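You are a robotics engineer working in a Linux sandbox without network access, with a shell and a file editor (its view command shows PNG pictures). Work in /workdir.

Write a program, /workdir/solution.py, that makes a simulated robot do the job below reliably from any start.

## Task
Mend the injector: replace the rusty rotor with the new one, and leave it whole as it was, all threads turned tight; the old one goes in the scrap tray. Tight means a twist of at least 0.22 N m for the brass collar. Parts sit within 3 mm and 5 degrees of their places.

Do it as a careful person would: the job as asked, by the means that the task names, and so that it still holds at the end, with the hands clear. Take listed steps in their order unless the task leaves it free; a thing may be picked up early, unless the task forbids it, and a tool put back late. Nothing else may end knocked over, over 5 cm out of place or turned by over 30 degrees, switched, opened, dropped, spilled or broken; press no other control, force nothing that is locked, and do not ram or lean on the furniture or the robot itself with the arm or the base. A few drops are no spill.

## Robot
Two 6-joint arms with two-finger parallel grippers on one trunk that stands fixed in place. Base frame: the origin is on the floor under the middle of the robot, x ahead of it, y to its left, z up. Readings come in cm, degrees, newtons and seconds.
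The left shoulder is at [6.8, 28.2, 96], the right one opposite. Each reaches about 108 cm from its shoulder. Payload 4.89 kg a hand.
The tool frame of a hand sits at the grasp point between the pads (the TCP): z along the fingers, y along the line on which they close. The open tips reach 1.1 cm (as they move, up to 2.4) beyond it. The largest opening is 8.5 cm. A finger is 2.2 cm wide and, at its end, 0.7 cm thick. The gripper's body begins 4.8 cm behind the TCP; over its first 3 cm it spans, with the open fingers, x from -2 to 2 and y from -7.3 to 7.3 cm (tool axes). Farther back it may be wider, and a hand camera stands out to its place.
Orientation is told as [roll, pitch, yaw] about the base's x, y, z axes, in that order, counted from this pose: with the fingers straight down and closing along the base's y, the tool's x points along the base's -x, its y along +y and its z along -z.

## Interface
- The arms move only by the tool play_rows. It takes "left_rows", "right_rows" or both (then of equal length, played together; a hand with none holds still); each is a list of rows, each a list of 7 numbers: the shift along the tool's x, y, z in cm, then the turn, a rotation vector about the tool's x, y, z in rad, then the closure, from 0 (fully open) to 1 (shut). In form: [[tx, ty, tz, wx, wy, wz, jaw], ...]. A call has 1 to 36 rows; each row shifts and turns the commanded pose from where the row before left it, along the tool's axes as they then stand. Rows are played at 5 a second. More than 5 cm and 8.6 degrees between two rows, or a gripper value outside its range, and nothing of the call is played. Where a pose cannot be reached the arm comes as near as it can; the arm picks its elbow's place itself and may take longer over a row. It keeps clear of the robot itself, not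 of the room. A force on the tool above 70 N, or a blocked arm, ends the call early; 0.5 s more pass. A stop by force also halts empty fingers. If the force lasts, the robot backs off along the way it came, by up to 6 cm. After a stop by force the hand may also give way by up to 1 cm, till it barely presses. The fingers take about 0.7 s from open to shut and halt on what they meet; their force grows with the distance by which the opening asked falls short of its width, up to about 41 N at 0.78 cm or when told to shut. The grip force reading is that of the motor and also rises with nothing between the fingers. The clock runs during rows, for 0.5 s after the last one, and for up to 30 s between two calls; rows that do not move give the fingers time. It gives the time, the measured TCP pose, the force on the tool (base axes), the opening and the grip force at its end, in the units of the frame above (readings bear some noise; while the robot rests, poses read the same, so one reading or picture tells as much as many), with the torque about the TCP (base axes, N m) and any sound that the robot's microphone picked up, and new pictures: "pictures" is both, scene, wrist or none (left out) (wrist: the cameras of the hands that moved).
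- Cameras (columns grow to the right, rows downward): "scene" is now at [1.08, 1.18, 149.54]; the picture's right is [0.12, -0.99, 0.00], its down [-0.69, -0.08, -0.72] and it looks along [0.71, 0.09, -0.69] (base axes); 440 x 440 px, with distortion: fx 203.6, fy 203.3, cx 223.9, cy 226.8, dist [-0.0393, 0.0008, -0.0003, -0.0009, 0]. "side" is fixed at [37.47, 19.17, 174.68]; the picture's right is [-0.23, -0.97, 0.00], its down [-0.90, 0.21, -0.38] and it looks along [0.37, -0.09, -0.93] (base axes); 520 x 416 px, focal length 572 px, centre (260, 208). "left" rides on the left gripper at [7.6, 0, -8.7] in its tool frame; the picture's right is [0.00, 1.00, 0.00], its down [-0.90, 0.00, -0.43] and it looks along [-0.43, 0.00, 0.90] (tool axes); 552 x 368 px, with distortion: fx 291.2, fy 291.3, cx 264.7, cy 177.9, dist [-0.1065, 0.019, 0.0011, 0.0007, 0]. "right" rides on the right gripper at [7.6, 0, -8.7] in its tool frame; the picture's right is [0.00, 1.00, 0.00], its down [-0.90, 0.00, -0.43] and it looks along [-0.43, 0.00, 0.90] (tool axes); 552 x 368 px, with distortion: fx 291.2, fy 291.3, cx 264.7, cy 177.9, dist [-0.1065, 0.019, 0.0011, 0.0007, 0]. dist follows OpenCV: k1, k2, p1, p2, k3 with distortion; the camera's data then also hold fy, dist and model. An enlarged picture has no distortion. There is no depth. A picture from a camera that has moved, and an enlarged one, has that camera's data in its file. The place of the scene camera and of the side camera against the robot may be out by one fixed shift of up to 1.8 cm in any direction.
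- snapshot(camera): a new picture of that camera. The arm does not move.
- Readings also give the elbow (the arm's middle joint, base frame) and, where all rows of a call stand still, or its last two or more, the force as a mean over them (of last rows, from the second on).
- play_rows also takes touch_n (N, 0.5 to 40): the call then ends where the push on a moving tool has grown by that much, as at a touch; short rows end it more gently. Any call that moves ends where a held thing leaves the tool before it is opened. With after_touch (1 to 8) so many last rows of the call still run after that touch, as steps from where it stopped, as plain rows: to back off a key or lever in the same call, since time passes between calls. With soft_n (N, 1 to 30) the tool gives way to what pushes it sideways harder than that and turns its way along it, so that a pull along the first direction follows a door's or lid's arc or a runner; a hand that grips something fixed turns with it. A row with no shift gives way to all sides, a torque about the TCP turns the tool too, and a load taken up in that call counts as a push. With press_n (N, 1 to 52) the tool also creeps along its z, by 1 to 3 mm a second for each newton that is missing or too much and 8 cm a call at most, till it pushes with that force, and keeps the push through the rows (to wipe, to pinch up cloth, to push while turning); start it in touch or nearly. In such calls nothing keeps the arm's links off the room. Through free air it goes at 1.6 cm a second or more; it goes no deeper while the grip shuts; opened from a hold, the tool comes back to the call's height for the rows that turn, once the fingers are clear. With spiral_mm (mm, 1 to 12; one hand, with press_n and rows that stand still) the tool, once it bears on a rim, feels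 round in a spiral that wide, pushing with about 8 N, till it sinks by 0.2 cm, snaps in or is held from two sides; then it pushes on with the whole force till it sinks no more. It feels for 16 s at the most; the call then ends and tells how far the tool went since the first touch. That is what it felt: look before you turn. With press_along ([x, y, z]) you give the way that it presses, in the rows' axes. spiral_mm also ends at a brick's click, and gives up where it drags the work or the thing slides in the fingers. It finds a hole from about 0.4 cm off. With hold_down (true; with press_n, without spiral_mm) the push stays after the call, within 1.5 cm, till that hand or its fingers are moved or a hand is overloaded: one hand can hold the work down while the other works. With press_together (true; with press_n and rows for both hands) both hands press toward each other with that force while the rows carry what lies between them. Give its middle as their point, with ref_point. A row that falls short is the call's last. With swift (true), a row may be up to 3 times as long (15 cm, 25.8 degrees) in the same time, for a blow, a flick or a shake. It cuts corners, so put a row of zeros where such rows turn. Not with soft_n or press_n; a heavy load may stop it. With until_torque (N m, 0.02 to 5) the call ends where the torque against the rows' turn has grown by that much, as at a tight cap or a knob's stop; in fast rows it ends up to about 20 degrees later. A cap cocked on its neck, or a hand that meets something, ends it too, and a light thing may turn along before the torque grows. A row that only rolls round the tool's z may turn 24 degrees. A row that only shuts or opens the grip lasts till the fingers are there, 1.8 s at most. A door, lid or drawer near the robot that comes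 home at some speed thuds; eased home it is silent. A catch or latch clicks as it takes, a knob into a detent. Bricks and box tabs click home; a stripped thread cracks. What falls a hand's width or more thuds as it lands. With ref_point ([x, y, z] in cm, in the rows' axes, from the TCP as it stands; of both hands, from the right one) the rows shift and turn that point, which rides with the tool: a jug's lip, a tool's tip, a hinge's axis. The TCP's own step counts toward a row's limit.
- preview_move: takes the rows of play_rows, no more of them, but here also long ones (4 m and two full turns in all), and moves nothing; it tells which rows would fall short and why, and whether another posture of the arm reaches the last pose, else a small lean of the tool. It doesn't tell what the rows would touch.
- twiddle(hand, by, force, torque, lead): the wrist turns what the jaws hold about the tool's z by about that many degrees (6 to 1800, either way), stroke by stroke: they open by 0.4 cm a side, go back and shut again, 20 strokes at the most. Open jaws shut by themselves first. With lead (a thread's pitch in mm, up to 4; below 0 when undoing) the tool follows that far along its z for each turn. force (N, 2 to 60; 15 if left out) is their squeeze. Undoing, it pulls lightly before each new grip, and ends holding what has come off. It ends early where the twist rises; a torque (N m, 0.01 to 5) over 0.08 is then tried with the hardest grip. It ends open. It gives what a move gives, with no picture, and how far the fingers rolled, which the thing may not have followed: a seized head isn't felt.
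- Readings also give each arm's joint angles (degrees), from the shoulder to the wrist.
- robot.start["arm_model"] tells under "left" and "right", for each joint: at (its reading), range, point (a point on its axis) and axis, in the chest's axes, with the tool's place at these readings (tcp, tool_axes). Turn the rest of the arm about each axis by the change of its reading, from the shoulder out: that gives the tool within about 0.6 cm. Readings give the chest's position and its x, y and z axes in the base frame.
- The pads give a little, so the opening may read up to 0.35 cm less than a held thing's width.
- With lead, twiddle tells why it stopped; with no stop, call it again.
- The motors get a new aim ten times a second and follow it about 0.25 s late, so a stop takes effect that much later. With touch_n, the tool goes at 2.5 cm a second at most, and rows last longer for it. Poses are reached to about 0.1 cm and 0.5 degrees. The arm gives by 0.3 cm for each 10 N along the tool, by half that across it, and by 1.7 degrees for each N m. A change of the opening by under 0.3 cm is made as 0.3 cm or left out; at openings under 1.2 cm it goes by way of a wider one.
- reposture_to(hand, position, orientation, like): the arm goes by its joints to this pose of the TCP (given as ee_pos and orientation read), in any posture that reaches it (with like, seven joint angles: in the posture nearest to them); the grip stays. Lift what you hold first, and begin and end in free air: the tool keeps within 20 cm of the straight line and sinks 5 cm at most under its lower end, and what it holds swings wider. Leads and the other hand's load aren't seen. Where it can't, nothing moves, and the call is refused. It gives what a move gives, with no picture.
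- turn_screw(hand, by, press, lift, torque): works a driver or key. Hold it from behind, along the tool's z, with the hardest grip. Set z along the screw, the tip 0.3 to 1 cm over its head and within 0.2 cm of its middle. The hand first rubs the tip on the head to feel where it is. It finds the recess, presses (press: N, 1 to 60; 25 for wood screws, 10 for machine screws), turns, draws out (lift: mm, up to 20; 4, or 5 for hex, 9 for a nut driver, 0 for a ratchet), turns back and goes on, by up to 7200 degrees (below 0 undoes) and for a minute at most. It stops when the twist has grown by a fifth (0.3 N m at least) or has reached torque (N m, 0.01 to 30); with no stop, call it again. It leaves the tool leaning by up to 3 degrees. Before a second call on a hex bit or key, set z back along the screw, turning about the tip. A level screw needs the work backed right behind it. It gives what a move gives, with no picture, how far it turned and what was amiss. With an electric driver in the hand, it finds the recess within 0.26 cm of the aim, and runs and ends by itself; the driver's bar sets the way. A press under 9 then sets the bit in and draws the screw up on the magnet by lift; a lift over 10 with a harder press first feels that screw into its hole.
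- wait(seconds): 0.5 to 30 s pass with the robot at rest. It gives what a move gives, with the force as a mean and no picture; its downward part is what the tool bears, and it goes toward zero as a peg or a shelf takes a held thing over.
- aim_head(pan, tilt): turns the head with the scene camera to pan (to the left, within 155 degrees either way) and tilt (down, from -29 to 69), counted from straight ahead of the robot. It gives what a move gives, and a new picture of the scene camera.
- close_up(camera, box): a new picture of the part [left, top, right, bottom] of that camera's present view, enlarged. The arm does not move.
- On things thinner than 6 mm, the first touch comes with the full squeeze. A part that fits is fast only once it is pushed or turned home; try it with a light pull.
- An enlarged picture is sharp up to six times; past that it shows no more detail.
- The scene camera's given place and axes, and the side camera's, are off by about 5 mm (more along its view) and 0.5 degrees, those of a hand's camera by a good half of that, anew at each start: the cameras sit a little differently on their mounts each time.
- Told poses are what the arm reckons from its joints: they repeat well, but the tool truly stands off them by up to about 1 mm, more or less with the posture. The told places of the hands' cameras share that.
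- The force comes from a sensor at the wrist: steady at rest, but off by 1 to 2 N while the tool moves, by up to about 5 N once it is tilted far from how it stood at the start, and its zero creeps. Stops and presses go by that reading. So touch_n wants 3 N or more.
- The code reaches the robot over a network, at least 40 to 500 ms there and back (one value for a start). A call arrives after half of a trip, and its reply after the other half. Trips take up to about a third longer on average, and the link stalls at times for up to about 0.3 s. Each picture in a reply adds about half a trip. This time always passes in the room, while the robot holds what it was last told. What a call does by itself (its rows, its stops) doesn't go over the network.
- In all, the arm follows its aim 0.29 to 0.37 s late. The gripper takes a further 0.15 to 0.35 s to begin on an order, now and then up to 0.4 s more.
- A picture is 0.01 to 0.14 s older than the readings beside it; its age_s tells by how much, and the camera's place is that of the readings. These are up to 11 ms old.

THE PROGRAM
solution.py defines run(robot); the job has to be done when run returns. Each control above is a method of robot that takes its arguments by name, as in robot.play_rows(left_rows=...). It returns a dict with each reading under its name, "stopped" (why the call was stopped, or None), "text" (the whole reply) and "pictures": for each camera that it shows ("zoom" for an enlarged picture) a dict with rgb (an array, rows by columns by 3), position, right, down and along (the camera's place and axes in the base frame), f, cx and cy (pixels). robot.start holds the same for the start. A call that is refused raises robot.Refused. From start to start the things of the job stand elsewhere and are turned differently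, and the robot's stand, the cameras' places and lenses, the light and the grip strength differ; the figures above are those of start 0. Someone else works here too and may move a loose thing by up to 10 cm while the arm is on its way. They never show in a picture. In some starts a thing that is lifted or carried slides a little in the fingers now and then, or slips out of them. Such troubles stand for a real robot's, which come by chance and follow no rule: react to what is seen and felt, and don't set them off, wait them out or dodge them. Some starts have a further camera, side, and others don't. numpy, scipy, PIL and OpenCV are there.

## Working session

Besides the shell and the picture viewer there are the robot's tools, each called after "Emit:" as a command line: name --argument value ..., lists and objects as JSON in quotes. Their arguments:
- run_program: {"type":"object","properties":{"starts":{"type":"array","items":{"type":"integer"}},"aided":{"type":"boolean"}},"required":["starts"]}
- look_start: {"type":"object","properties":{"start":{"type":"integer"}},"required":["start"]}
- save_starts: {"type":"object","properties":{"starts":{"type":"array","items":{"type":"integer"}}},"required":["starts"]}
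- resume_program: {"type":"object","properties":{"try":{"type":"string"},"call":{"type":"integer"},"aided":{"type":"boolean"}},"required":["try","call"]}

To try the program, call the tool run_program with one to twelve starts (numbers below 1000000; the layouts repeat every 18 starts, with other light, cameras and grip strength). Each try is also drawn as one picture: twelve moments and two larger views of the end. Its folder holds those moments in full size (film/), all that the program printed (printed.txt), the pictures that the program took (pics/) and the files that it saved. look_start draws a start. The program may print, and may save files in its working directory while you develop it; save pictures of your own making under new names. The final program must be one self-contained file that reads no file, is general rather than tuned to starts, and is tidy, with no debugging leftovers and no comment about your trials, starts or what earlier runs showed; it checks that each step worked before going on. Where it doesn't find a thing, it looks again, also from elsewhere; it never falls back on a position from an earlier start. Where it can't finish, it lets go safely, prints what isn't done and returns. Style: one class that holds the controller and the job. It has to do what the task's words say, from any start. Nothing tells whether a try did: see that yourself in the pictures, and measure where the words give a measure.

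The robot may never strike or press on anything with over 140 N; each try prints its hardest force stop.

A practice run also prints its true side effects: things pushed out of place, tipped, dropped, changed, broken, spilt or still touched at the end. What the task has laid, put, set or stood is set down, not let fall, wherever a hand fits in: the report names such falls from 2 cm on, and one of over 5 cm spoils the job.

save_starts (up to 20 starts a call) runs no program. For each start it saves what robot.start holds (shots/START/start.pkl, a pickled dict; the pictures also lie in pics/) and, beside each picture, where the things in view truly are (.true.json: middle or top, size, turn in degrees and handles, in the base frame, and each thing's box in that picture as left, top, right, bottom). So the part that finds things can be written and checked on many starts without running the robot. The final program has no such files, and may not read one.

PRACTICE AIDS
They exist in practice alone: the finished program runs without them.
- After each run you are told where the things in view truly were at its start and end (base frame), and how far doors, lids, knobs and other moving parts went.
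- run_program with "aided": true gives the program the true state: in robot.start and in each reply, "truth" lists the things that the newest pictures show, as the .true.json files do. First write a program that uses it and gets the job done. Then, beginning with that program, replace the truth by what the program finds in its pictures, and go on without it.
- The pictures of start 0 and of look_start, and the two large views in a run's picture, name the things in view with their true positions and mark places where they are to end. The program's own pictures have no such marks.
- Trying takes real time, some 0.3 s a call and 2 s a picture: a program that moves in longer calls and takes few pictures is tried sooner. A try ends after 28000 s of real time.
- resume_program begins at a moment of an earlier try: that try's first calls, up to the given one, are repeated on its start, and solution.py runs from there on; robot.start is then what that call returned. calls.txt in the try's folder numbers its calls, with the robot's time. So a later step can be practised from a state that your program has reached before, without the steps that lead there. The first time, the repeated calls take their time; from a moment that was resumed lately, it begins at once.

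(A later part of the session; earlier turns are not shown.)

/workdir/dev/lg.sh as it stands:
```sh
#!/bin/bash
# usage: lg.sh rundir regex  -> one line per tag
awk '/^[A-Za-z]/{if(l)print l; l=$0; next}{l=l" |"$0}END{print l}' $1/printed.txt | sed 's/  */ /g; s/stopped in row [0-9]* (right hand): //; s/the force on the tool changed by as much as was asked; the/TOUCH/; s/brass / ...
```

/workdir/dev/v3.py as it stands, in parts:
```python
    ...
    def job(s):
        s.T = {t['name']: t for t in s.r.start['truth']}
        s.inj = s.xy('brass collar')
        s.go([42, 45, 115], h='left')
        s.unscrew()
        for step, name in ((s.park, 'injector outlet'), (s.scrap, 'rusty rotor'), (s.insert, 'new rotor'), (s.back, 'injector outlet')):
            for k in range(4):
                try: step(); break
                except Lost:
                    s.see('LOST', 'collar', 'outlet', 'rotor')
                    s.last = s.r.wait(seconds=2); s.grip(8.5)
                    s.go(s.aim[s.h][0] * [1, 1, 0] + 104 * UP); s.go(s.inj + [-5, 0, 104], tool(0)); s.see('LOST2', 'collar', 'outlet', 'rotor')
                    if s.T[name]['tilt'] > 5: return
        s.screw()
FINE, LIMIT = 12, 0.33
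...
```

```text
run t 160.6 [81.29, -9.99, 87.46] [0.2, 0.0, -105.4] F [2.1, -2.0, 2.0] T [-0.05, -0.19, 0.05] w 5.6 gf 43.0 
       brass collar [81.3, -9.9, 86.2] yaw -44.0 tilt 0 [85.1, 87.3] rel [ 0.1 -0.   1.3]
run t 174.0 [81.33, -9.97, 87.31] [0.0, 0.1, -105.4] F [2.7, -1.9, 1.4] T [-0.06, -0.08, 0.04] w 5.48 gf 42.2 
       brass collar [81.3, -9.9, 86.0] yaw 47.0 tilt 0 [84.9, 87.1] rel [ 0.1 -0.   1.3]
run t 186.4 [81.31, -9.97, 87.08] [0.1, 0.0, -105.3] F [1.3, -2.7, -0.1] T [-0.01, -0.22, 0.04] w 5.6 gf 43.2 
       brass collar [81.3, -9.9, 85.9] yaw 137.0 tilt 0 [84.8, 87.0] rel [ 0.1 -0.   1.2]
run t 200.2 [81.32, -9.96, 86.96] [0.1, 0.0, -90.0] F [0.9, -0.1, 0.2] T [-0.02, 0.12, -0.2] w 5.48 gf 43.4 stopped in row 17 (right hand): the torque grew by the amount asked; the commanded pose is
       brass collar [81.3, -9.9, 85.7] yaw -117.0 tilt 0 [84.6, 86.8] rel [ 0.1 -0.   1.3]
free t 203.4 [81.32, -9.96, 86.97] [0.1, 0.0, -29.3] F [0.7, 0.3, 0.3] T [-0.04, 0.09, 0.02] w 6.8 gf 0.1 
       brass collar [81.3, -9.9, 85.7] yaw -116.0 tilt 0 [84.6, 86.8] rel [0.  0.  1.3]
grip t 205.8 [81.34, -9.93, 86.98] [0.2, 0.0, -29.4] F [0.9, 0.3, 0.0] T [-0.03, 0.13, 0.01] w 5.6 gf 43.3 
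       brass collar [81.3, -9.9, 85.7] yaw -116.0 tilt 0 [84.6, 86.8] rel [0.  0.  1.3]
fine t 207.1 [81.34, -9.93, 86.98] [0.2, 0.0, -36.9] F [0.8, 0.2, 0.0] T [-0.05, 0.11, 0.34] w 5.6 gf 43.5 
       brass collar [81.3, -9.9, 85.7] yaw -124.0 tilt 0 [84.6, 86.8] rel [ 0.  -0.   1.3]
end t 210.6 [81.26, -9.92, 105.0] [0.3, 0.0, -37.5] F [0.9, 0.0, -0.4] T [0.0, 0.12, 0.0] w 8.52 gf 0.1 
       new rotor [81.3, -9.9, 82.6] yaw -135.0 tilt 0 [77.0, 88.2] rel [-0.  -0.1 22.4]
       injector outlet [81.3, -9.9, 88.6] yaw -134.0 tilt 0 [85.8, 91.4] rel [-0.  -0.  16.4]
       brass collar [81.3, -9.9, 85.7] yaw -124.0 tilt 0 [84.6, 86.8] rel [-0.  -0.1 19.3]
       rusty rotor [80.6, 8.8, 75.4] yaw -29.0 tilt 90 [74.2, 76.6] rel [11.9 14.3 29.7]

start 5: the program ran to its end; ended at 242 s after 121 calls; force stops 0; side effects: none; picture: runs/011_start5/film.png
truly, at the start (base frame, cm): new rotor middle [53.4, -17.3, 79.6], turned -135.0 degrees; injector outlet middle [63.6, -6.4, 88.6], turned -135.0 degrees; brass collar middle [63.6, -6.4, 85.7], turned -135.0 degrees; worm scrap top [62.2, 12.7, 74.4], turned -133.0 degrees; injector leaflet middle [80.6, -22.0, 87.3], turned -129.0 degrees; scrap tray middle [62.2, 12.7, 75.7], turned -133.0 degrees
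truly, at the end (base frame, cm): new rotor middle [63.6, -6.4, 82.6], turned -135.0 degrees; injector outlet middle [63.6, -6.4, 88.6], turned -134.0 degrees; brass collar middle [63.6, -6.4, 85.7], turned -127.0 degrees; rusty rotor middle [62.7, 12.4, 75.4], turned 152.0 degrees; worm scrap top [62.2, 12.7, 74.4], turned -133.0 degrees; injector leaflet middle [80.6, -22.0, 87.3], turned -129.0 degrees; scrap tray middle [62.2, 12.7, 75.7], turned -133.0 degrees; air vent middle [89.2, 18.4, 77.8], turned -135.0 degrees
, 87.4] rel [-0.   0.   4.1]
collar2 t 177.2 [63.62, -6.4, 87.53] [0.2, -0.1, 164.9] F [-0.8, -0.9, -0.1] T [0.14, -0.11, 0.02] w 6.8 gf 0.0 
       injector outlet [63.6, -6.4, 88.6] yaw -134.0 tilt 0 [85.8, 91.4] rel [-0.   0.  -1.1]
       brass collar [63.6, -6.4, 86.3] yaw -134.0 tilt 0 [85.2, 87.4] rel [-0.   0.   1.2]
run t 184.9 [63.65, -6.4, 87.4] [0.1, -0.1, -104.8] F [-0.2, -0.8, 0.9] T [0.13, -0.02, 0.07] w 5.59 gf 32.2 
       brass collar [63.6, -6.4, 86.2] yaw -44.0 tilt 0 [85.1, 87.3] rel [-0.  -0.1  1.2]
run t 198.8 [63.67, -6.38, 87.26] [0.0, 0.0, -104.6] F [0.1, -0.5, 0.5] T [0.09, -0.02, 0.06] w 5.47 gf 31.0 
       brass collar [63.6, -6.4, 86.0] yaw 47.0 tilt 0 [84.9, 87.1] rel [-0.  -0.1  1.3]
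run t 213.0 [63.62, -6.45, 87.09] [-0.1, -0.1, -104.9] F [1.9, -0.6, 0.3] T [0.11, -0.12, 0.05] w 5.59 gf 32.1 
       brass collar [63.6, -6.4, 85.9] yaw 137.0 tilt 0 [84.8, 87.0] rel [ 0.  -0.   1.2]
run t 226.3 [63.63, -6.35, 86.98] [0.1, 0.0, -87.0] F [-0.5, -0.6, 0.8] T [0.14, -0.15, -0.14] w 5.47 gf 30.4 stopped in row 17 (right hand): the torque grew by the amount asked; the commanded pose is
       brass collar [63.6, -6.4, 85.7] yaw -113.0 tilt 0 [84.6, 86.8] rel [-0.  -0.   1.3]
free t 230.2 [63.62, -6.35, 86.98] [0.1, 0.0, -25.8] F [-0.9, -1.0, 0.6] T [0.14, -0.14, 0.01] w 6.83 gf 0.0 
       brass collar [63.6, -6.4, 85.7] yaw -112.0 tilt 0 [84.6, 86.8] rel [-0.  -0.1  1.3]
grip t 233.0 [63.61, -6.37, 86.98] [0.0, 0.0, -26.0] F [-0.8, -1.2, 0.5] T [0.17, -0.13, 0.01] w 5.59 gf 31.8 
       brass collar [63.6, -6.4, 85.7] yaw -112.0 tilt 0 [84.6, 86.8] rel [-0.  -0.   1.3]
fine t 235.0 [63.62, -6.37, 86.98] [0.0, 0.0, -33.5] F [-0.7, -1.4, 0.7] T [0.19, -0.12, 0.28] w 5.59 gf 31.9 
       brass collar [63.6, -6.4, 85.7] yaw -120.0 tilt 0 [84.6, 86.8] rel [ 0.  -0.   1.3]
fine t 236.9 [63.6, -6.35, 86.97] [0.0, 0.0, -41.4] F [-0.9, -0.9, 0.0] T [0.16, -0.07, 0.34] w 5.56 gf 31.6 
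       brass collar [63.6, -6.4, 85.7] yaw -127.0 tilt 0 [84.6, 86.8] rel [-0.  -0.   1.3]
end t 241.1 [63.58, -6.43, 105.01] [0.1, 0.0, -41.9] F [-0.7, -0.4, -0.5] T [0.06, -0.1, -0.01] w 8.52 gf 0.0 
       new rotor [63.6, -6.4, 82.6] yaw -135.0 tilt 0 [77.0, 88.2] rel [ 0.  -0.  22.4]
       injector outlet [63.6, -6.4, 88.6] yaw -134.0 tilt 0 [85.8, 91.4] rel [ 0.   0.  16.4]
       brass collar [63.6, -6.4, 85.7] yaw -127.0 tilt 0 [84.6, 86.8] rel [ 0.   0.  19.3]
       rusty rotor [62.7, 12.4, 75.4] yaw 152.0 tilt 90 [74.3, 76.6] rel [13.2 13.4 29.6]

start 6: the program ran to its end; ended at 258 s after 125 calls; force stops 0; side effects: none; picture: runs/011_start6/film.png
truly, at the start (base frame, cm): new rotor middle [56.9, -13.8, 79.6], turned -135.0 degrees; injector outlet middle [67.2, -2.8, 88.6], turned -135.0 degrees; brass collar middle [67.2, -2.8, 85.7], turned -135.0 degrees; worm scrap top [65.8, 16.2, 74.4], turned -133.0 degrees
truly, at the end (base frame, cm): new rotor middle [67.3, -2.8, 82.6], turned -135.0 degrees; injector outlet middle [67.2, -2.8, 88.6], turned -133.0 degrees; brass collar middle [67.2, -2.8, 85.7], turned 149.0 degrees; rusty rotor middle [65.7, 16.2, 75.4], turned 152.0 degrees; worm scrap top [65.8, 16.3, 74.4], turned -133.0 degrees; injector leaflet middle [91.9, -10.7, 87.3], turned -120.0 degrees; scrap tray middle [65.8, 16.3, 75.7], turned -133.0 degrees; air vent middle [92.7, 22.0, 77.8], turned -135.0 degrees
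ped in row 15 (right hand): the force on the tool changed by as much as was asked; the
       injector outlet [67.2, -2.8, 88.6] yaw -134.0 tilt 0 [85.8, 91.4] rel [-0.   0.   1.8]
       brass collar [67.2, -2.8, 86.3] yaw 140.0 tilt 0 [85.2, 87.4] rel [-0.   0.   4.1]
collar2 t 195.8 [67.19, -2.78, 87.63] [0.0, -0.2, 165.0] F [-0.4, -0.2, 1.0] T [0.02, -0.09, 0.03] w 6.8 gf 0.1 
       injector outlet [67.2, -2.8, 88.6] yaw -133.0 tilt 0 [85.8, 91.4] rel [ 0.  0. -1.]
       brass collar [67.2, -2.8, 86.3] yaw 140.0 tilt 0 [85.2, 87.4] rel [0.  0.  1.3]
run t 204.0 [67.2, -2.86, 87.48] [0.1, 0.0, -104.7] F [-0.8, -2.8, 2.8] T [0.04, -0.1, 0.07] w 5.49 gf 24.4 
       brass collar [67.2, -2.8, 86.2] yaw -130.0 tilt 0 [85.1, 87.3] rel [ 0.1 -0.   1.3]
run t 219.0 [67.17, -2.9, 87.28] [0.1, 0.0, -104.6] F [-1.0, -2.7, 1.0] T [-0.12, -0.25, 0.08] w 5.6 gf 24.3 
       brass collar [67.2, -2.8, 86.0] yaw -39.0 tilt 0 [84.9, 87.1] rel [0.1 0.  1.3]
run t 231.7 [67.18, -2.84, 87.14] [0.2, 0.0, -104.6] F [-1.5, -3.4, 2.2] T [-0.05, -0.28, 0.09] w 5.49 gf 24.4 
       brass collar [67.2, -2.8, 85.9] yaw 50.0 tilt 0 [84.8, 87.0] rel [0.  0.  1.2]
run t 244.4 [67.19, -2.87, 86.96] [0.0, 0.0, -89.3] F [0.3, 0.8, 1.5] T [-0.12, 0.04, -0.18] w 5.6 gf 25.0 stopped in row 17 (right hand): the torque grew by the amount asked; the commanded pose is
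       brass collar [67.2, -2.8, 85.7] yaw 157.0 tilt 0 [84.6, 86.8] rel [0.1 0.  1.3]
free t 248.3 [67.18, -2.87, 86.96] [0.0, 0.0, -27.8] F [0.0, 0.5, 0.4] T [-0.05, -0.01, 0.03] w 6.83 gf 0.0 
       brass collar [67.2, -2.8, 85.7] yaw 157.0 tilt 0 [84.6, 86.8] rel [0.  0.1 1.3]
grip t 251.2 [67.19, -2.85, 86.97] [0.0, 0.0, -28.0] F [0.3, 0.2, 0.5] T [-0.01, 0.02, 0.03] w 5.57 gf 25.0 
       brass collar [67.2, -2.8, 85.7] yaw 157.0 tilt 0 [84.6, 86.8] rel [0.  0.  1.3]
fine t 253.1 [67.19, -2.85, 86.96] [0.1, 0.0, -35.7] F [0.4, 0.0, 0.8] T [-0.02, 0.03, 0.35] w 5.57 gf 24.7 
       brass collar [67.2, -2.8, 85.7] yaw 149.0 tilt 0 [84.6, 86.8] rel [0.  0.  1.3]
end t 257.4 [67.19, -2.85, 104.99] [0.1, 0.0, -36.2] F [0.2, -0.4, 0.4] T [0.07, 0.01, 0.02] w 8.51 gf 0.0 
       new rotor [67.3, -2.8, 82.6] yaw -135.0 tilt 0 [77.0, 88.2] rel [-0.1  0.1 22.4]
       injector outlet [67.2, -2.8, 88.6] yaw -133.0 tilt 0 [85.8, 91.4] rel [ 0.   0.  16.4]
       brass collar [67.2, -2.8, 85.7] yaw 149.0 tilt 0 [84.6, 86.8] rel [ 0.   0.  19.3]
       rusty rotor [65.7, 16.2, 75.4] yaw 152.0 tilt 90 [74.0, 76.9] rel [12.5 14.4 29.6]

start 7: the program ran to its end; ended at 290 s after 140 calls; force stops 0; side effects: none; picture: runs/011_start7/film.png
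truly, at the start (base frame, cm): new rotor middle [64.0, -13.8, 79.6], turned -135.0 degrees; injector outlet middle [74.2, -2.8, 88.6], turned -135.0 degrees; brass collar middle [74.2, -2.8, 85.7], turned -135.0 degrees; worm scrap top [72.8, 16.2, 74.4], turned -133.0 degrees; scrap tray middle [72.8, 16.2, 75.7], turned -133.0 degrees
truly, at the end (base frame, cm): new rotor middle [74.2, -2.8, 82.6], turned -135.0 degrees; injector outlet middle [74.2, -2.8, 88.6], turned -134.0 degrees; brass collar middle [74.2, -2.8, 85.7], turned 138.0 degrees; rusty rotor middle [72.9, 16.0, 75.4], turned 153.0 degrees; worm scrap top [72.8, 16.3, 74.4], turned -133.0 degrees; injector leaflet middle [96.2, -19.1, 87.3], turned -121.0 degrees; scrap tray middle [72.8, 16.3, 75.7], turned -133.0 degrees; air vent middle [99.8, 22.0, 77.8], turned -135.0 degrees
): the force on the tool changed by as much as was asked; the
       injector outlet [74.2, -2.8, 88.7] yaw -134.0 tilt 0 [85.8, 91.5] rel [0.  0.1 1.7]
       brass collar [74.2, -2.8, 86.3] yaw 131.0 tilt 0 [85.2, 87.4] rel [0.  0.1 4.1]
collar2 t 223.7 [74.13, -2.72, 87.52] [0.1, -0.1, 164.8] F [-0.3, -0.4, -0.2] T [0.06, -0.04, 0.04] w 6.81 gf 0.1 
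       injector outlet [74.2, -2.8, 88.6] yaw -134.0 tilt 0 [85.8, 91.4] rel [ 0.1  0.1 -1.1]
       brass collar [74.2, -2.8, 86.3] yaw 131.0 tilt 0 [85.2, 87.4] rel [0.1 0.1 1.2]
run t 231.4 [74.29, -3.19, 87.46] [0.3, -0.4, -104.9] F [0.9, -12.7, 2.1] T [-0.17, -0.1, 0.05] w 5.55 gf 38.4 
       brass collar [74.2, -2.8, 86.2] yaw -139.0 tilt 0 [85.1, 87.3] rel [ 0.4 -0.2  1.3]
run t 245.6 [74.33, -3.07, 87.27] [0.1, -0.2, -105.2] F [4.9, -9.8, -0.4] T [-0.15, 0.18, 0.06] w 5.49 gf 35.8 
       brass collar [74.2, -2.8, 86.0] yaw -53.0 tilt 0 [84.9, 87.1] rel [ 0.2 -0.2  1.3]
run t 260.8 [74.28, -3.2, 87.15] [0.3, -0.5, -104.9] F [2.2, -12.8, 2.5] T [-0.18, -0.18, 0.05] w 5.61 gf 37.9 
       brass collar [74.2, -2.8, 85.9] yaw 37.0 tilt 0 [84.8, 87.0] rel [ 0.4 -0.2  1.2]
run t 274.2 [74.36, -3.23, 86.95] [0.2, -0.4, -87.6] F [0.1, -0.3, -0.1] T [-0.04, 0.02, -0.27] w 5.49 gf 39.2 stopped in row 17 (right hand): the torque grew by the amount asked; the commanded pose is
       brass collar [74.2, -2.8, 85.7] yaw 144.0 tilt 0 [84.6, 86.8] rel [ 0.4 -0.1  1.2]
free t 278.5 [74.36, -3.23, 86.94] [-0.2, -0.3, -27.0] F [0.1, -0.1, -0.6] T [0.01, 0.02, 0.01] w 6.81 gf 0.1 
       brass collar [74.2, -2.8, 85.7] yaw 145.0 tilt 0 [84.6, 86.8] rel [0.3 0.3 1.2]
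grip t 281.6 [74.46, -3.0, 87.02] [0.1, -0.5, -27.2] F [2.7, 4.7, 0.2] T [0.3, -0.31, -0.01] w 5.55 gf 38.6 
       brass collar [74.2, -2.8, 85.7] yaw 145.0 tilt 0 [84.6, 86.8] rel [0.3 0.1 1.3]
fine t 283.9 [74.46, -3.02, 87.01] [0.1, -0.5, -34.3] F [3.1, 4.8, 1.0] T [0.13, -0.18, 0.38] w 5.55 gf 38.8 
       brass collar [74.2, -2.8, 85.7] yaw 137.0 tilt 0 [84.6, 86.8] rel [0.4 0.  1.3]
end t 288.7 [74.16, -2.76, 104.98] [-0.3, -0.6, -34.8] F [-0.2, 0.4, -0.5] T [-0.06, -0.03, 0.01] w 8.52 gf 0.1 
       new rotor [74.2, -2.8, 82.6] yaw -135.0 tilt 0 [77.0, 88.2] rel [ 0.2  0.1 22.4]
       injector outlet [74.2, -2.8, 88.6] yaw -134.0 tilt 0 [85.8, 91.4] rel [ 0.1  0.1 16.4]
       brass collar [74.2, -2.8, 85.7] yaw 138.0 tilt 0 [84.6, 86.8] rel [ 0.1  0.1 19.3]
       rusty rotor [72.9, 16.0, 75.4] yaw 153.0 tilt 90 [74.1, 76.8] rel [12.1 14.8 29.4]

start 8: the program ran to its end; ended at 233 s after 125 calls; force stops 0; side effects: none; picture: runs/011_start8/film.png
truly, at the start (base frame, cm): new rotor middle [71.1, -13.8, 79.6], turned -135.0 degrees; injector outlet middle [81.3, -2.8, 88.6], turned -135.0 degrees; brass collar middle [81.3, -2.8, 85.7], turned -135.0 degrees; worm scrap top [79.9, 16.2, 74.4], turned -133.0 degrees
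truly, at the end (base frame, cm): new rotor middle [81.3, -2.8, 82.6], turned -135.0 degrees; injector outlet middle [81.3, -2.8, 88.6], turned -132.0 degrees; brass collar middle [81.3, -2.8, 85.7], turned 136.0 degrees; rusty rotor middle [80.1, 16.0, 75.4], turned 151.0 degrees; worm scrap top [79.9, 16.2, 74.4], turned -133.0 degrees; injector leaflet middle [94.2, -16.8, 87.3], turned -131.0 degrees; scrap tray middle [79.9, 16.2, 75.7], turned -133.0 degrees; air vent middle [106.8, 22.0, 77.8], turned -135.0 degrees
ght hand): the force on the tool changed by as much as was asked; the
       injector outlet [81.3, -2.8, 88.7] yaw -133.0 tilt 0 [85.8, 91.5] rel [ 0.  -0.   1.7]
       brass collar [81.3, -2.8, 86.3] yaw 129.0 tilt 0 [85.2, 87.4] rel [ 0.  -0.   4.1]
collar2 t 175.2 [81.3, -2.84, 87.62] [-0.1, 0.0, 164.9] F [1.0, -0.5, 0.5] T [0.1, 0.13, 0.03] w 6.79 gf 0.0 
       injector outlet [81.3, -2.8, 88.6] yaw -132.0 tilt 0 [85.8, 91.4] rel [-0. -0. -1.]
       brass collar [81.3, -2.8, 86.3] yaw 129.0 tilt 0 [85.2, 87.4] rel [-0.  -0.   1.3]
run t 182.1 [81.3, -2.86, 87.48] [0.0, -0.1, -105.0] F [1.0, -0.3, 3.2] T [0.03, 0.14, 0.07] w 5.6 gf 25.7 
       brass collar [81.3, -2.8, 86.2] yaw -141.0 tilt 0 [85.1, 87.3] rel [ 0.1 -0.   1.3]
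run t 195.9 [81.31, -2.87, 87.29] [0.1, -0.1, -104.8] F [-0.8, -1.8, 3.1] T [0.11, -0.09, 0.05] w 5.51 gf 26.0 
       brass collar [81.3, -2.8, 86.0] yaw -51.0 tilt 0 [84.9, 87.1] rel [ 0.1 -0.   1.3]
run t 209.1 [81.29, -2.84, 87.15] [0.1, 0.0, -104.7] F [-1.1, -1.1, 3.6] T [0.07, -0.21, 0.05] w 5.6 gf 26.3 
       brass collar [81.3, -2.8, 85.9] yaw 39.0 tilt 0 [84.8, 87.0] rel [ 0.  -0.   1.2]
run t 222.1 [81.31, -2.82, 86.96] [0.1, -0.1, -88.7] F [1.1, -1.1, 1.2] T [0.1, 0.21, -0.24] w 5.45 gf 24.8 stopped in row 17 (right hand): the torque grew by the amount asked; the commanded pose is
       brass collar [81.3, -2.8, 85.7] yaw 143.0 tilt 0 [84.6, 86.8] rel [ 0.  -0.   1.3]
free t 225.2 [81.29, -2.81, 86.95] [0.1, -0.1, -27.6] F [0.2, -1.0, 1.2] T [0.17, 0.03, 0.03] w 6.84 gf 0.1 
       brass collar [81.3, -2.8, 85.7] yaw 143.0 tilt 0 [84.6, 86.8] rel [-0.   0.   1.3]
grip t 227.6 [81.29, -2.81, 86.96] [0.1, -0.1, -27.7] F [0.0, -1.0, 1.0] T [0.15, 0.02, 0.01] w 5.6 gf 25.7 
       brass collar [81.3, -2.8, 85.7] yaw 143.0 tilt 0 [84.6, 86.8] rel [-0.   0.   1.3]
fine t 229.1 [81.29, -2.81, 86.95] [0.1, -0.1, -35.0] F [1.0, -0.5, 1.2] T [0.03, 0.1, 0.42] w 5.6 gf 26.2 
       brass collar [81.3, -2.8, 85.7] yaw 136.0 tilt 0 [84.6, 86.8] rel [-0.   0.   1.3]
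end t 232.7 [81.35, -2.79, 105.01] [0.2, -0.1, -35.6] F [0.0, -1.2, 0.1] T [0.16, 0.01, 0.0] w 8.53 gf 0.0 
       new rotor [81.3, -2.8, 82.6] yaw -135.0 tilt 0 [77.0, 88.2] rel [ 0.1 -0.1 22.4]
       injector outlet [81.3, -2.8, 88.6] yaw -132.0 tilt 0 [85.8, 91.4] rel [ 0.1 -0.1 16.4]
       brass collar [81.3, -2.8, 85.7] yaw 136.0 tilt 0 [84.6, 86.8] rel [ 0.1 -0.1 19.3]
       rusty rotor [80.1, 16.0, 75.4] yaw 151.0 tilt 90 [74.0, 76.9] rel [12.  14.4 29.6]

start 9: the program ran to its end; ended at 235 s after 121 calls; force stops 0; side effects: none; picture: runs/011_start9/film.png
truly, at the start (base frame, cm): new rotor middle [71.1, -20.9, 79.6], turned -135.0 degrees; injector outlet middle [81.3, -9.9, 88.6], turned -135.0 degrees; brass collar middle [81.3, -9.9, 85.7], turned -135.0 degrees; worm scrap top [79.9, 9.2, 74.4], turned -133.0 degrees
truly, at the end (base frame, cm): new rotor middle [81.3, -9.9, 82.6], turned -135.0 degrees; injector outlet middle [81.2, -10.0, 88.6], turned -134.0 degrees; brass collar middle [81.3, -9.9, 85.7], turned -129.0 degrees; rusty rotor middle [80.1, 9.0, 75.4], turned 151.0 degrees; worm scrap top [79.9, 9.2, 74.4], turned -133.0 degrees; injector leaflet middle [96.8, -22.6, 87.3], turned -126.0 degrees; scrap tray middle [79.9, 9.2, 75.7], turned -133.0 degrees; air vent middle [106.8, 14.9, 77.8], turned -135.0 degrees
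.2, 87.4] rel [ 0.1 -0.   4.1]
collar2 t 171.2 [81.24, -9.91, 87.57] [0.2, -0.2, 164.8] F [-0.6, 0.5, 0.3] T [-0.09, -0.11, 0.05] w 6.8 gf 0.0 
       injector outlet [81.2, -10.0, 88.6] yaw -133.0 tilt 0 [85.8, 91.4] rel [-0.   0.1 -1. ]
       brass collar [81.3, -9.9, 86.3] yaw -134.0 tilt 0 [85.2, 87.4] rel [ 0.1 -0.   1.3]
run t 180.5 [81.25, -9.82, 87.45] [0.0, -0.1, -105.1] F [-0.7, 3.4, 1.8] T [0.06, -0.34, 0.1] w 5.6 gf 34.6 
       brass collar [81.3, -9.9, 86.2] yaw -44.0 tilt 0 [85.1, 87.3] rel [-0.1  0.1  1.3]
run t 192.1 [81.27, -9.84, 87.27] [0.0, 0.1, -105.2] F [0.4, 3.4, 2.5] T [-0.08, -0.04, 0.07] w 5.52 gf 34.1 
       brass collar [81.3, -9.9, 86.0] yaw 46.0 tilt 0 [84.9, 87.1] rel [-0.1  0.   1.3]
run t 206.7 [81.26, -9.78, 87.13] [-0.2, 0.0, -104.8] F [0.6, 3.5, 2.5] T [-0.04, -0.06, 0.08] w 5.6 gf 34.7 
       brass collar [81.3, -9.9, 85.9] yaw 136.0 tilt 0 [84.8, 87.0] rel [-0.1  0.1  1.2]
run t 220.6 [81.28, -9.89, 86.96] [-0.1, 0.0, -88.0] F [-0.8, -1.9, 0.8] T [-0.03, -0.05, -0.16] w 5.45 gf 32.8 stopped in row 17 (right hand): the torque grew by the amount asked; the commanded pose is
       brass collar [81.3, -9.9, 85.7] yaw -114.0 tilt 0 [84.6, 86.8] rel [-0.   0.   1.3]
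free t 224.2 [81.28, -9.77, 86.97] [0.0, 0.0, -27.7] F [-0.4, 0.4, 0.0] T [-0.07, -0.08, 0.0] w 6.84 gf 0.0 
       brass collar [81.3, -9.9, 85.7] yaw -114.0 tilt 0 [84.6, 86.8] rel [-0.1 -0.1  1.3]
grip t 226.9 [81.27, -9.8, 86.96] [-0.1, 0.0, -27.9] F [-0.4, 0.2, -0.2] T [-0.06, -0.07, 0.01] w 5.6 gf 34.2 
       brass collar [81.3, -9.9, 85.7] yaw -114.0 tilt 0 [84.6, 86.8] rel [-0.1 -0.1  1.3]
fine t 228.7 [81.27, -9.8, 86.96] [-0.1, 0.0, -35.4] F [-0.1, 0.2, 0.2] T [-0.04, -0.06, 0.28] w 5.6 gf 34.9 
       brass collar [81.3, -9.9, 85.7] yaw -121.0 tilt 0 [84.6, 86.8] rel [-0.1 -0.1  1.3]
fine t 230.4 [81.27, -9.8, 86.96] [-0.1, 0.0, -42.9] F [-0.4, -0.1, 0.7] T [-0.04, -0.08, 0.42] w 5.6 gf 35.1 
       brass collar [81.3, -9.9, 85.7] yaw -129.0 tilt 0 [84.6, 86.8] rel [-0.1 -0.1  1.3]
end t 234.2 [81.28, -9.81, 104.92] [-0.1, 0.0, -44.0] F [-0.2, 0.6, 0.1] T [-0.11, -0.07, 0.0] w 8.53 gf 0.1 
       new rotor [81.3, -9.9, 82.6] yaw -135.0 tilt 0 [77.0, 88.2] rel [-0.1 -0.  22.3]
       injector outlet [81.2, -10.0, 88.6] yaw -134.0 tilt 0 [85.8, 91.4] rel [-0.1 -0.2 16.3]
       brass collar [81.3, -9.9, 85.7] yaw -129.0 tilt 0 [84.6, 86.8] rel [-0.1 -0.  19.2]
       rusty rotor [80.1, 9.0, 75.4] yaw 151.0 tilt 90 [74.0, 76.9] rel [13.9 12.8 29.5]

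start 10: the program ran to its end; ended at 219 s after 125 calls; force stops 0; side effects: none; picture: runs/011_start10/film.png
truly, at the start (base frame, cm): new rotor middle [67.5, -24.4, 79.6], turned -135.0 degrees; injector outlet middle [77.8, -13.4, 88.6], turned -135.0 degrees; brass collar middle [77.8, -13.4, 85.7], turned -135.0 degrees; worm scrap top [76.4, 5.7, 74.4], turned -133.0 degrees; scrap tray middle [76.4, 5.7, 75.7], turned -133.0 degrees
truly, at the end (base frame, cm): new rotor middle [77.9, -13.4, 82.6], turned -135.0 degrees; injector outlet middle [77.8, -13.4, 88.6], turned -134.0 degrees; brass collar middle [77.8, -13.4, 85.7], turned 146.0 degrees; rusty rotor middle [76.4, 5.7, 75.4], turned 152.0 degrees; worm scrap top [76.4, 5.7, 74.4], turned -133.0 degrees; injector leaflet middle [95.7, -26.2, 87.3], turned -144.0 degrees; scrap tray middle [76.4, 5.7, 75.7], turned -133.0 degrees; air vent middle [103.3, 11.4, 77.8], turned -135.0 degrees
on the tool changed by as much as was asked; the
       injector outlet [77.8, -13.5, 88.6] yaw -134.0 tilt 0 [85.8, 91.4] rel [ 0.  -0.1  1.7]
       brass collar [77.8, -13.4, 86.3] yaw 137.0 tilt 0 [85.2, 87.4] rel [0. 0. 4.]
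collar2 t 164.4 [77.82, -13.34, 87.65] [0.1, -0.2, 165.0] F [0.3, -0.6, 0.0] T [0.08, 0.04, 0.02] w 6.81 gf 0.1 
       injector outlet [77.8, -13.4, 88.6] yaw -134.0 tilt 0 [85.8, 91.4] rel [-0.   0.1 -0.9]
       brass collar [77.8, -13.4, 86.3] yaw 137.0 tilt 0 [85.2, 87.4] rel [0.  0.1 1.4]
run t 173.2 [77.8, -13.44, 87.54] [0.0, 0.1, -105.2] F [-0.1, -0.6, 3.8] T [0.03, -0.02, 0.06] w 5.48 gf 31.9 
       brass collar [77.8, -13.4, 86.2] yaw -132.0 tilt 0 [85.1, 87.3] rel [ 0.  -0.   1.3]
run t 185.2 [77.76, -13.5, 87.31] [0.2, -0.1, -105.4] F [-2.5, -2.9, 0.3] T [0.0, -0.34, 0.06] w 5.59 gf 31.2 
       brass collar [77.8, -13.4, 86.0] yaw -42.0 tilt 0 [84.9, 87.1] rel [0.1 0.  1.3]
run t 197.3 [77.8, -13.43, 87.15] [0.1, 0.0, -104.8] F [-0.1, -0.3, 0.0] T [0.06, -0.02, 0.06] w 5.48 gf 31.3 
       brass collar [77.8, -13.4, 85.9] yaw 48.0 tilt 0 [84.8, 87.0] rel [ 0.  -0.   1.2]
run t 209.2 [77.77, -13.43, 87.03] [0.2, 0.0, -91.5] F [-0.3, -0.6, 0.9] T [0.1, -0.08, -0.21] w 5.59 gf 32.1 stopped in row 17 (right hand): the torque grew by the amount asked; the commanded pose is
       brass collar [77.8, -13.4, 85.7] yaw 153.0 tilt 0 [84.6, 86.8] rel [0.  0.  1.3]
free t 212.1 [77.77, -13.43, 87.04] [0.2, -0.1, -30.0] F [0.1, -0.3, -0.2] T [0.05, 0.01, 0.01] w 6.85 gf 0.0 
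       brass collar [77.8, -13.4, 85.7] yaw 153.0 tilt 0 [84.6, 86.8] rel [-0.   0.   1.3]
grip t 214.5 [77.76, -13.44, 87.03] [0.1, 0.0, -30.1] F [-0.3, 0.0, -0.2] T [0.03, -0.06, 0.02] w 5.51 gf 31.6 
       brass collar [77.8, -13.4, 85.7] yaw 153.0 tilt 0 [84.6, 86.8] rel [-0.   0.1  1.3]
fine t 215.8 [77.76, -13.44, 87.03] [0.2, -0.1, -37.3] F [0.1, -0.6, 0.4] T [0.07, 0.03, 0.34] w 5.51 gf 31.5 
       brass collar [77.8, -13.4, 85.7] yaw 146.0 tilt 0 [84.6, 86.8] rel [-0.   0.1  1.3]
end t 219.3 [77.83, -13.39, 104.97] [0.2, -0.1, -37.8] F [-0.1, -0.6, -0.5] T [0.08, -0.03, 0.0] w 8.51 gf 0.0 
       new rotor [77.9, -13.4, 82.6] yaw -135.0 tilt 0 [77.0, 88.2] rel [-0.  -0.  22.4]
       injector outlet [77.8, -13.4, 88.6] yaw -134.0 tilt 0 [85.8, 91.4] rel [ 0.  -0.1 16.4]
       brass collar [77.8, -13.4, 85.7] yaw 146.0 tilt 0 [84.6, 86.8] rel [ 0.1 -0.1 19.3]
       rusty rotor [76.4, 5.7, 75.4] yaw 152.0 tilt 90 [74.0, 76.9] rel [12.9 14.1 29.6]

start 11: the program ran to its end; ended at 216 s after 127 calls; force stops 0; side effects: none; picture: runs/011_start11/film.png
truly, at the start (base frame, cm): new rotor middle [71.1, -13.8, 79.6], turned -135.0 degrees; injector outlet middle [81.3, -2.8, 88.6], turned -135.0 degrees; brass collar middle [81.3, -2.8, 85.7], turned -135.0 degrees; worm scrap top [79.9, 16.2, 74.4], turned -133.0 degrees; scrap tray middle [79.9, 16.2, 75.7], turned -133.0 degrees
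truly, at the end (base frame, cm): new rotor middle [81.3, -2.8, 82.6], turned -135.0 degrees; injector outlet middle [81.4, -2.8, 88.6], turned -131.0 degrees; brass collar middle [81.3, -2.8, 85.7], turned 142.0 degrees; rusty rotor middle [80.2, 15.7, 75.4], turned 152.0 degrees; worm scrap top [79.9, 16.2, 74.4], turned -133.0 degrees; injector leaflet middle [98.9, -16.7, 87.3], turned -135.0 degrees; scrap tray middle [79.9, 16.2, 75.7], turned -133.0 degrees; air vent middle [106.8, 22.0, 77.8], turned -135.0 degrees
] yaw 137.0 tilt 0 [85.2, 87.4] rel [ 0.  -0.   4.2]
collar2 t 161.2 [81.3, -2.79, 87.59] [0.1, 0.2, 165.2] F [-0.2, -0.1, 0.1] T [0.01, -0.01, 0.02] w 6.89 gf 0.1 
       injector outlet [81.4, -2.8, 88.6] yaw -131.0 tilt 0 [85.8, 91.4] rel [ 0.1 -0.  -1. ]
       brass collar [81.3, -2.8, 86.3] yaw 137.0 tilt 0 [85.2, 87.4] rel [-0.   0.   1.3]
run t 168.3 [81.35, -2.75, 87.49] [0.1, 0.1, -104.7] F [4.9, 3.9, 2.3] T [-0.07, 0.15, 0.05] w 5.47 gf 39.2 
       brass collar [81.3, -2.8, 86.2] yaw -132.0 tilt 0 [85.1, 87.3] rel [-0.1 -0.   1.3]
run t 180.8 [81.35, -2.83, 87.35] [0.2, 0.0, -104.7] F [-0.1, 0.1, 2.5] T [0.01, -0.02, 0.08] w 5.59 gf 40.5 
       brass collar [81.3, -2.8, 86.0] yaw -42.0 tilt 0 [84.9, 87.1] rel [ 0.  -0.1  1.3]
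run t 191.8 [81.34, -2.82, 87.15] [0.1, -0.1, -104.8] F [3.3, 1.2, 0.8] T [-0.01, 0.08, 0.07] w 5.47 gf 40.2 
       brass collar [81.3, -2.8, 85.9] yaw 48.0 tilt 0 [84.8, 87.0] rel [ 0.  -0.   1.2]
run t 204.7 [81.33, -2.81, 86.98] [0.2, 0.0, -86.1] F [0.7, 0.1, 0.3] T [0.03, 0.03, -0.15] w 5.59 gf 40.5 stopped in row 17 (right hand): the torque grew by the amount asked; the commanded pose is
       brass collar [81.3, -2.8, 85.7] yaw 157.0 tilt 0 [84.6, 86.8] rel [ 0.  -0.   1.3]
free t 207.6 [81.32, -2.8, 86.98] [0.2, -0.2, -25.5] F [0.4, 0.0, 0.1] T [-0.01, 0.05, 0.0] w 6.83 gf 0.1 
       brass collar [81.3, -2.8, 85.7] yaw 157.0 tilt 0 [84.6, 86.8] rel [ 0.  -0.   1.3]
grip t 209.9 [81.32, -2.79, 86.98] [0.2, -0.2, -25.5] F [0.1, 0.0, 0.3] T [0.0, -0.01, 0.0] w 5.53 gf 40.6 
       brass collar [81.3, -2.8, 85.7] yaw 157.0 tilt 0 [84.6, 86.8] rel [ 0.  -0.   1.3]
fine t 211.1 [81.32, -2.79, 86.98] [0.2, -0.2, -32.9] F [0.4, 0.1, 0.0] T [-0.03, 0.05, 0.27] w 5.53 gf 40.1 
       brass collar [81.3, -2.8, 85.7] yaw 150.0 tilt 0 [84.6, 86.8] rel [ 0.  -0.   1.3]
fine t 212.3 [81.32, -2.79, 86.97] [0.2, -0.1, -40.7] F [0.8, -0.3, 0.2] T [0.01, 0.1, 0.4] w 5.53 gf 40.7 
       brass collar [81.3, -2.8, 85.7] yaw 142.0 tilt 0 [84.6, 86.8] rel [ 0.  -0.   1.3]
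end t 215.7 [81.26, -2.73, 104.91] [0.3, -0.2, -41.5] F [0.4, 0.4, -0.5] T [-0.05, 0.07, 0.0] w 8.52 gf 0.0 
       new rotor [81.3, -2.8, 82.6] yaw -135.0 tilt 0 [77.0, 88.2] rel [ 0.  -0.1 22.3]
       injector outlet [81.4, -2.8, 88.6] yaw -131.0 tilt 0 [85.8, 91.4] rel [-0.1 -0.  16.3]
       brass collar [81.3, -2.8, 85.7] yaw 142.0 tilt 0 [84.6, 86.8] rel [-0.  -0.1 19.2]
       rusty rotor [80.2, 15.7, 75.4] yaw 152.0 tilt 90 [74.2, 76.7] rel [13.1 12.9 29.5]

start 12: the program ran to its end; ended at 226 s after 119 calls; force stops 0; side effects: none; picture: runs/011_start12/film.png
truly, at the start (base frame, cm): new rotor middle [71.1, -13.8, 79.6], turned -135.0 degrees; injector outlet middle [81.3, -2.8, 88.6], turned -135.0 degrees; brass collar middle [81.3, -2.8, 85.7], turned -135.0 degrees; worm scrap top [79.9, 16.2, 74.4], turned -133.0 degrees; scrap tray middle [79.9, 16.2, 75.7], turned -133.0 degrees; red thermometer middle [97.0, 31.9, 75.6], turned -135.0 degrees
truly, at the end (base frame, cm): new rotor middle [81.2, -2.8, 82.6], turned -135.0 degrees; injector outlet middle [81.4, -2.8, 88.6], turned -136.0 degrees; brass collar middle [81.3, -2.8, 85.7], turned -96.0 degrees; rusty rotor middle [80.9, 15.5, 75.4], turned -29.0 degrees; worm scrap top [79.9, 16.2, 74.4], turned -133.0 degrees; injector leaflet middle [106.3, -15.6, 87.3], turned -127.0 degrees; scrap tray middle [79.9, 16.2, 75.7], turned -133.0 degrees; air vent middle [106.8, 22.0, 77.8], turned -135.0 degrees
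t hand): the force on the tool changed by as much as was asked; the
       injector outlet [81.4, -2.8, 88.7] yaw -136.0 tilt 1 [85.9, 91.5] rel [-0.2 -0.   1.8]
       brass collar [81.3, -2.8, 86.3] yaw -102.0 tilt 0 [85.2, 87.4] rel [-0.  -0.   4.2]
collar2 t 167.4 [81.33, -2.77, 87.61] [0.1, -0.1, 165.1] F [0.1, 0.0, -0.1] T [0.01, -0.01, 0.01] w 6.8 gf 0.0 
       injector outlet [81.4, -2.8, 88.6] yaw -136.0 tilt 0 [85.8, 91.4] rel [ 0.1  0.  -1. ]
       brass collar [81.3, -2.8, 86.3] yaw -102.0 tilt 0 [85.2, 87.4] rel [-0.   0.   1.3]
run t 176.0 [81.32, -2.85, 87.47] [0.2, 0.0, -104.9] F [0.3, 0.1, 0.1] T [0.04, 0.08, 0.05] w 5.59 gf 33.8 
       brass collar [81.3, -2.8, 86.2] yaw -12.0 tilt 0 [85.1, 87.3] rel [ 0.  -0.   1.3]
run t 189.6 [81.32, -2.85, 87.3] [0.1, -0.1, -104.8] F [-0.3, -2.8, 0.5] T [-0.03, 0.03, 0.05] w 5.51 gf 33.6 
       brass collar [81.3, -2.8, 86.0] yaw 78.0 tilt 0 [84.9, 87.1] rel [ 0.  -0.   1.3]
run t 201.8 [81.34, -2.83, 87.12] [0.2, -0.1, -104.9] F [0.3, 0.5, 3.4] T [-0.06, 0.03, 0.06] w 5.59 gf 33.5 
       brass collar [81.3, -2.8, 85.9] yaw 167.0 tilt 0 [84.8, 87.0] rel [ 0.  -0.1  1.2]
run t 213.4 [81.32, -2.84, 86.97] [0.1, -0.1, -89.7] F [1.9, 1.0, 1.1] T [-0.03, 0.12, -0.29] w 5.43 gf 32.9 stopped in row 17 (right hand): the torque grew by the amount asked; the commanded pose is
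       brass collar [81.3, -2.8, 85.7] yaw -89.0 tilt 0 [84.6, 86.8] rel [ 0.  -0.   1.3]
free t 216.8 [81.3, -2.83, 86.97] [0.1, -0.1, -28.8] F [0.4, 0.0, 0.1] T [0.02, 0.03, 0.0] w 6.83 gf 0.0 
       brass collar [81.3, -2.8, 85.7] yaw -89.0 tilt 0 [84.6, 86.8] rel [0.  0.  1.3]
grip t 219.2 [81.3, -2.83, 86.96] [0.1, -0.1, -28.9] F [0.4, -0.1, 0.1] T [0.03, 0.04, -0.01] w 5.59 gf 33.8 
       brass collar [81.3, -2.8, 85.7] yaw -89.0 tilt 0 [84.6, 86.8] rel [0.  0.  1.3]
fine t 220.9 [81.3, -2.83, 86.96] [0.1, -0.1, -35.9] F [0.5, 0.1, -0.1] T [-0.03, 0.03, 0.34] w 5.59 gf 34.3 
       brass collar [81.3, -2.8, 85.7] yaw -96.0 tilt 0 [84.6, 86.8] rel [0.  0.  1.3]
end t 225.1 [81.29, -2.77, 105.04] [0.1, -0.1, -36.7] F [-0.4, 0.2, -0.3] T [-0.01, -0.07, -0.02] w 8.53 gf 0.1 
       new rotor [81.2, -2.8, 82.6] yaw -135.0 tilt 0 [77.0, 88.2] rel [ 0.1 -0.1 22.4]
       injector outlet [81.4, -2.8, 88.6] yaw -136.0 tilt 0 [85.8, 91.4] rel [-0.1  0.  16.4]
       brass collar [81.3, -2.8, 85.7] yaw -96.0 tilt 0 [84.6, 86.8] rel [ 0.  -0.1 19.3]
       rusty rotor [80.9, 15.5, 75.4] yaw -29.0 tilt 90 [74.1, 76.8] rel [11.3 14.4 29.6]
```

```bash
cd /workdir
for i in $(seq 1 12); do echo "== $i"; dev/lg.sh runs/011_start$i 'LOST|MOVED|STOP|REACH|JAM' | cut -c1-330; dev/lg.sh runs/011_start$i 'gripped|lift|carried|rusty|pulled|over|newup|newover|outletup|outletover' | python3 -c "
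import sys,re
o=[]
for l in sys.stdin:
    m=re.search(r'\| (outlet|rusty rotor|new rotor) \[.*?tilt (\d+) .*?rel \[(.*?)\]',l)
    if m: o.append(l.split()[0][:7]+':'+m[2]+'/'+','.join(x.rstrip('.') for x in m[3].split()).replace('-0,','0,'))
print(' '.join(o))"; done
```

```text
== 1
gripped:1/0,0.1,1.4 lift:1/-0.1,0.1,1.3 carried:1/-0.1,0.1,1.4 rusty:0/4.9,0.1,3 pulled:0/4.9,0.1,3.1 over:89/4.8,-0.2,3.2 gripped:0/0.1,0.1,6.4 newup:0/0.2,0.1,6.4 newover:0/0.2,0.1,6.4 gripped:0/-0.1,0,1.8 outletu:0/-0.1,0,1.8 outleto:0/0,0,1.8
== 2
gripped:0/0,-0.1,1.4 lift:0/0,-0.1,1.6 carried:0/0.1,0,1.6 rusty:0/4.9,-0.1,3 pulled:0/4.9,-0.1,3 over:90/4.8,0.1,3.1 gripped:0/-0.1,0,6.3 newup:0/-0.1,0,6.4 newover:0/-0.1,0,6.4 gripped:0/-0.1,-0.1,1.7 outletu:0/-0.1,0,1.8 outleto:0/-0.1,-0.1,1.7
== 3
gripped:0/0,0,1.3 lift:0/-0.1,-0.1,1.6 carried:0/-0.1,0,1.6 rusty:0/4.9,0,3 pulled:0/4.9,0.1,3 over:90/4.9,0.1,3 gripped:0/-0.1,0,6.4 newup:0/-0.1,0,6.4 newover:0/-0.1,0,6.3 gripped:0/0,0,1.7 outletu:0/0,0,1.7 outleto:0/0,0,1.7
== 4
gripped:0/0,0,1.5 lift:0/0,0,1.5 carried:0/0.1,0,1.5 rusty:0/4.9,0,3 pulled:0/4.9,0,3 over:90/4.9,0.1,3.1 gripped:0/0,0,6.3 newup:0/0,0,6.2 newover:0/0,0,6.3 gripped:0/0,0,1.7 outletu:0/0,0,1.7 outleto:0/-0.1,-0.1,1.8
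== 5
gripped:0/0,0,1.4 lift:0/0,0,1.3 carried:0/0,0,1.4 rusty:0/4.9,0,3.1 pulled:0/4.9,0.1,3.1 over:89/4.9,0,3.1 gripped:0/0,-0.1,6.3 newup:0/0.1,0,6.2 newover:0/0,0,6.3 gripped:0/0,0,1.7 outletu:0/0,0,1.7 outleto:0/0,0,1.7
== 6
gripped:0/0,0,1.4 lift:0/0,0,1.6 carried:0/-0.1,-0.1,1.6 rusty:0/4.9,0,3.1 pulled:0/4.8,0,3.1 over:90/4.9,0,3.1 gripped:0/-0.1,0,6.3 newup:0/-0.2,0,6.3 newover:0/-0.1,0,6.3 gripped:0/-0.1,0,1.7 outletu:0/-0.1,0,1.7 outleto:0/0,0,1.7
== 7
STOP t 152.1 [63.96, -13.82, 93.25] [-0.2, 0.0, -0.1] F [-0.4, -0.3, 0.0] T [0.05, -0.04, 0.01] w 0.0 gf 32.0 the held thing left the tool; the commanded pose is now the
LOST t 152.1 [63.96, -13.82, 93.25] [-0.2, 0.0, -0.1] F [-0.4, -0.3, 0.0] T [0.05, -0.04, 0.01] w 0.0 gf 32.0 the held thing left the tool; the commanded pose is now the | new rotor [64.0, -13.8, 79.6] yaw -135.0 tilt 0 [74.0, 85.2] rel [-0. 0.1 13.6] | outlet [60.3, 0.3, 76.8] yaw -135.0 tilt 0 [74.0, 79.6] rel [ 3.7 14.2 16.4]
LOST2 t 161.6 [69.21, -2.8, 104.01] [-0.3, 0.1, -0.1] F [-0.9, -0.1, 0.1] T [0.01, -0.13, 0.02] w 8.52 gf 0.0 | new rotor [64.0, -13.8, 79.6] yaw -135.0 tilt 0 [74.0, 85.2] rel [ 5.1 -10.9 24.5] | outlet [60.3, 0.3, 76.8] yaw -135.0 tilt 0 [74.0, 79.6] rel [ 8.9 3.2 27.2] | collar [60.3, 0.2, 75.1] yaw 131.0 tilt 0 [74.0, 76.2] 
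gripped:1/0,0.1,1.4 lift:1/0,0.1,1.4 carried:1/-0.1,0.1,1.3 rusty:1/4.8,0,3.1 pulled:1/4.8,0.1,3 over:90/4.9,-0.2,3.2 gripped:0/0,0,6.3 gripped:0/0,0,6.4 newup:0/0.1,0,6.3 newover:0/0.1,0.1,6.4 gripped:0/0,0,1.7 outletu:0/0,0.1,1.8 outleto:0/0,0.1,1.7
== 8
gripped:0/0,0,1.4 lift:0/0,-0.1,1.4 carried:0/0,0,1.4 rusty:0/4.9,0,3 pulled:0/4.9,0.1,3.1 over:81/4.6,0,3.8 gripped:1/0,-0.1,6.5 newup:1/0,-0.1,6.4 newover:1/0,0,6.5 gripped:0/0,0,1.8 outletu:1/0,0,1.8 outleto:1/-0.1,0,1.8
== 9
gripped:0/0,-0.2,1.4 lift:0/0,-0.1,1.5 carried:0/-0.1,0,1.5 rusty:1/4.9,-0.1,3 pulled:1/4.9,-0.1,3.1 over:89/4.9,0.1,3 gripped:0/-0.1,-0.1,6.4 newup:0/-0.1,-0.1,6.4 newover:0/-0.1,-0.1,6.3 gripped:1/0,-0.1,1.7 outletu:1/0,-0.1,1.7 outleto:1/0.1,-0.2,1.8
== 10
gripped:0/0,0,1.3 lift:0/0,0,1.6 carried:0/0,0,1.5 rusty:0/4.9,0,3.1 pulled:0/4.9,0,3 over:90/4.8,-0.1,3.1 gripped:0/-0.1,0,6.3 newup:0/-0.1,0,6.3 newover:0/-0.1,0,6.3 gripped:0/0,0,1.7 outletu:0/0,0,1.7 outleto:0/0.1,-0.1,1.8
== 11
gripped:0/0,-0.1,1.4 lift:0/0,0,1.5 carried:0/0,0,1.5 rusty:0/4.9,0,3.1 pulled:0/4.9,0,3.1 over:89/4.7,0,3.2 gripped:0/-0.1,-0.1,6.2 newup:0/0,0,6.2 newover:0/0,0,6.3 gripped:0/0,-0.1,1.8 outletu:0/0,0,1.8 outleto:0/-0.1,-0.1,1.9
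== 12
gripped:0/0,0,1.4 lift:0/0,0,1.4 carried:0/0.1,0,1.4 rusty:0/4.9,0,3.1 pulled:0/4.9,0,3.1 over:89/4.8,0,3.1 gripped:0/0,-0.1,6.4 newup:0/0.1,0,6.3 newover:0/0.1,-0.1,6.4 gripped:0/-0.1,0,1.8 outletu:0/-0.1,0.1,1.8 outleto:0/-0.1,0,1.7
```

```bash
cd /workdir; cat > dev/quiet.py <<'EOF'
import builtins
_LOG = open('log.txt', 'w')
def print(*a, **k): builtins.print(*a, file=_LOG, flush=True)
EOF
sed -i 's#\$1/printed.txt#$( [ -f $1/log.txt ] \&\& echo $1/log.txt || echo $1/printed.txt )#' dev/lg.sh
cat > dev/slips.sh <<'EOF'
for d in "$@"; do echo "== $d"; dev/lg.sh $d 'LOST2|MOVED|STOP|REACH|JAM' | sed 's/ F \[.*gf [0-9.]*//; s/ rel \[[^]]*\]//g; s/the held thing.*/left/' | cut -c1-400; dev/lg.sh $d 'gripped|lift|carried|rusty|pulled|over|newup|newover|outletup|outletover' | python3 -c "
import sys,re
o=[];last=None
for l in sys.stdin:
    m=re.search(r'\| (outlet|rusty rotor|new rotor) \[.*?tilt (\d+) .*?rel \[(.*?)\]',l)
    if m:
        tag=l.split()[0]; v=[float(x) for x in m[3].split()]; t=int(m[2]); t=90-t if t>60 else t
        if tag in('gripped','rusty'): last=(v,t)
        elif last and (max(abs(a-b) for a,b in zip(v,last[0]))>.35 or abs(t-last[1])>2): o.append(f'SLIDE {tag} {m[1]} {last} -> {v} {t}')
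if o: print('\n'.join(o))"; done
EOF
(cat dev/quiet.py dev/v1base.py; sed 's/^        s.screw()/        pass/' dev/v3.py) > solution.py
```

```text
(no output)
```

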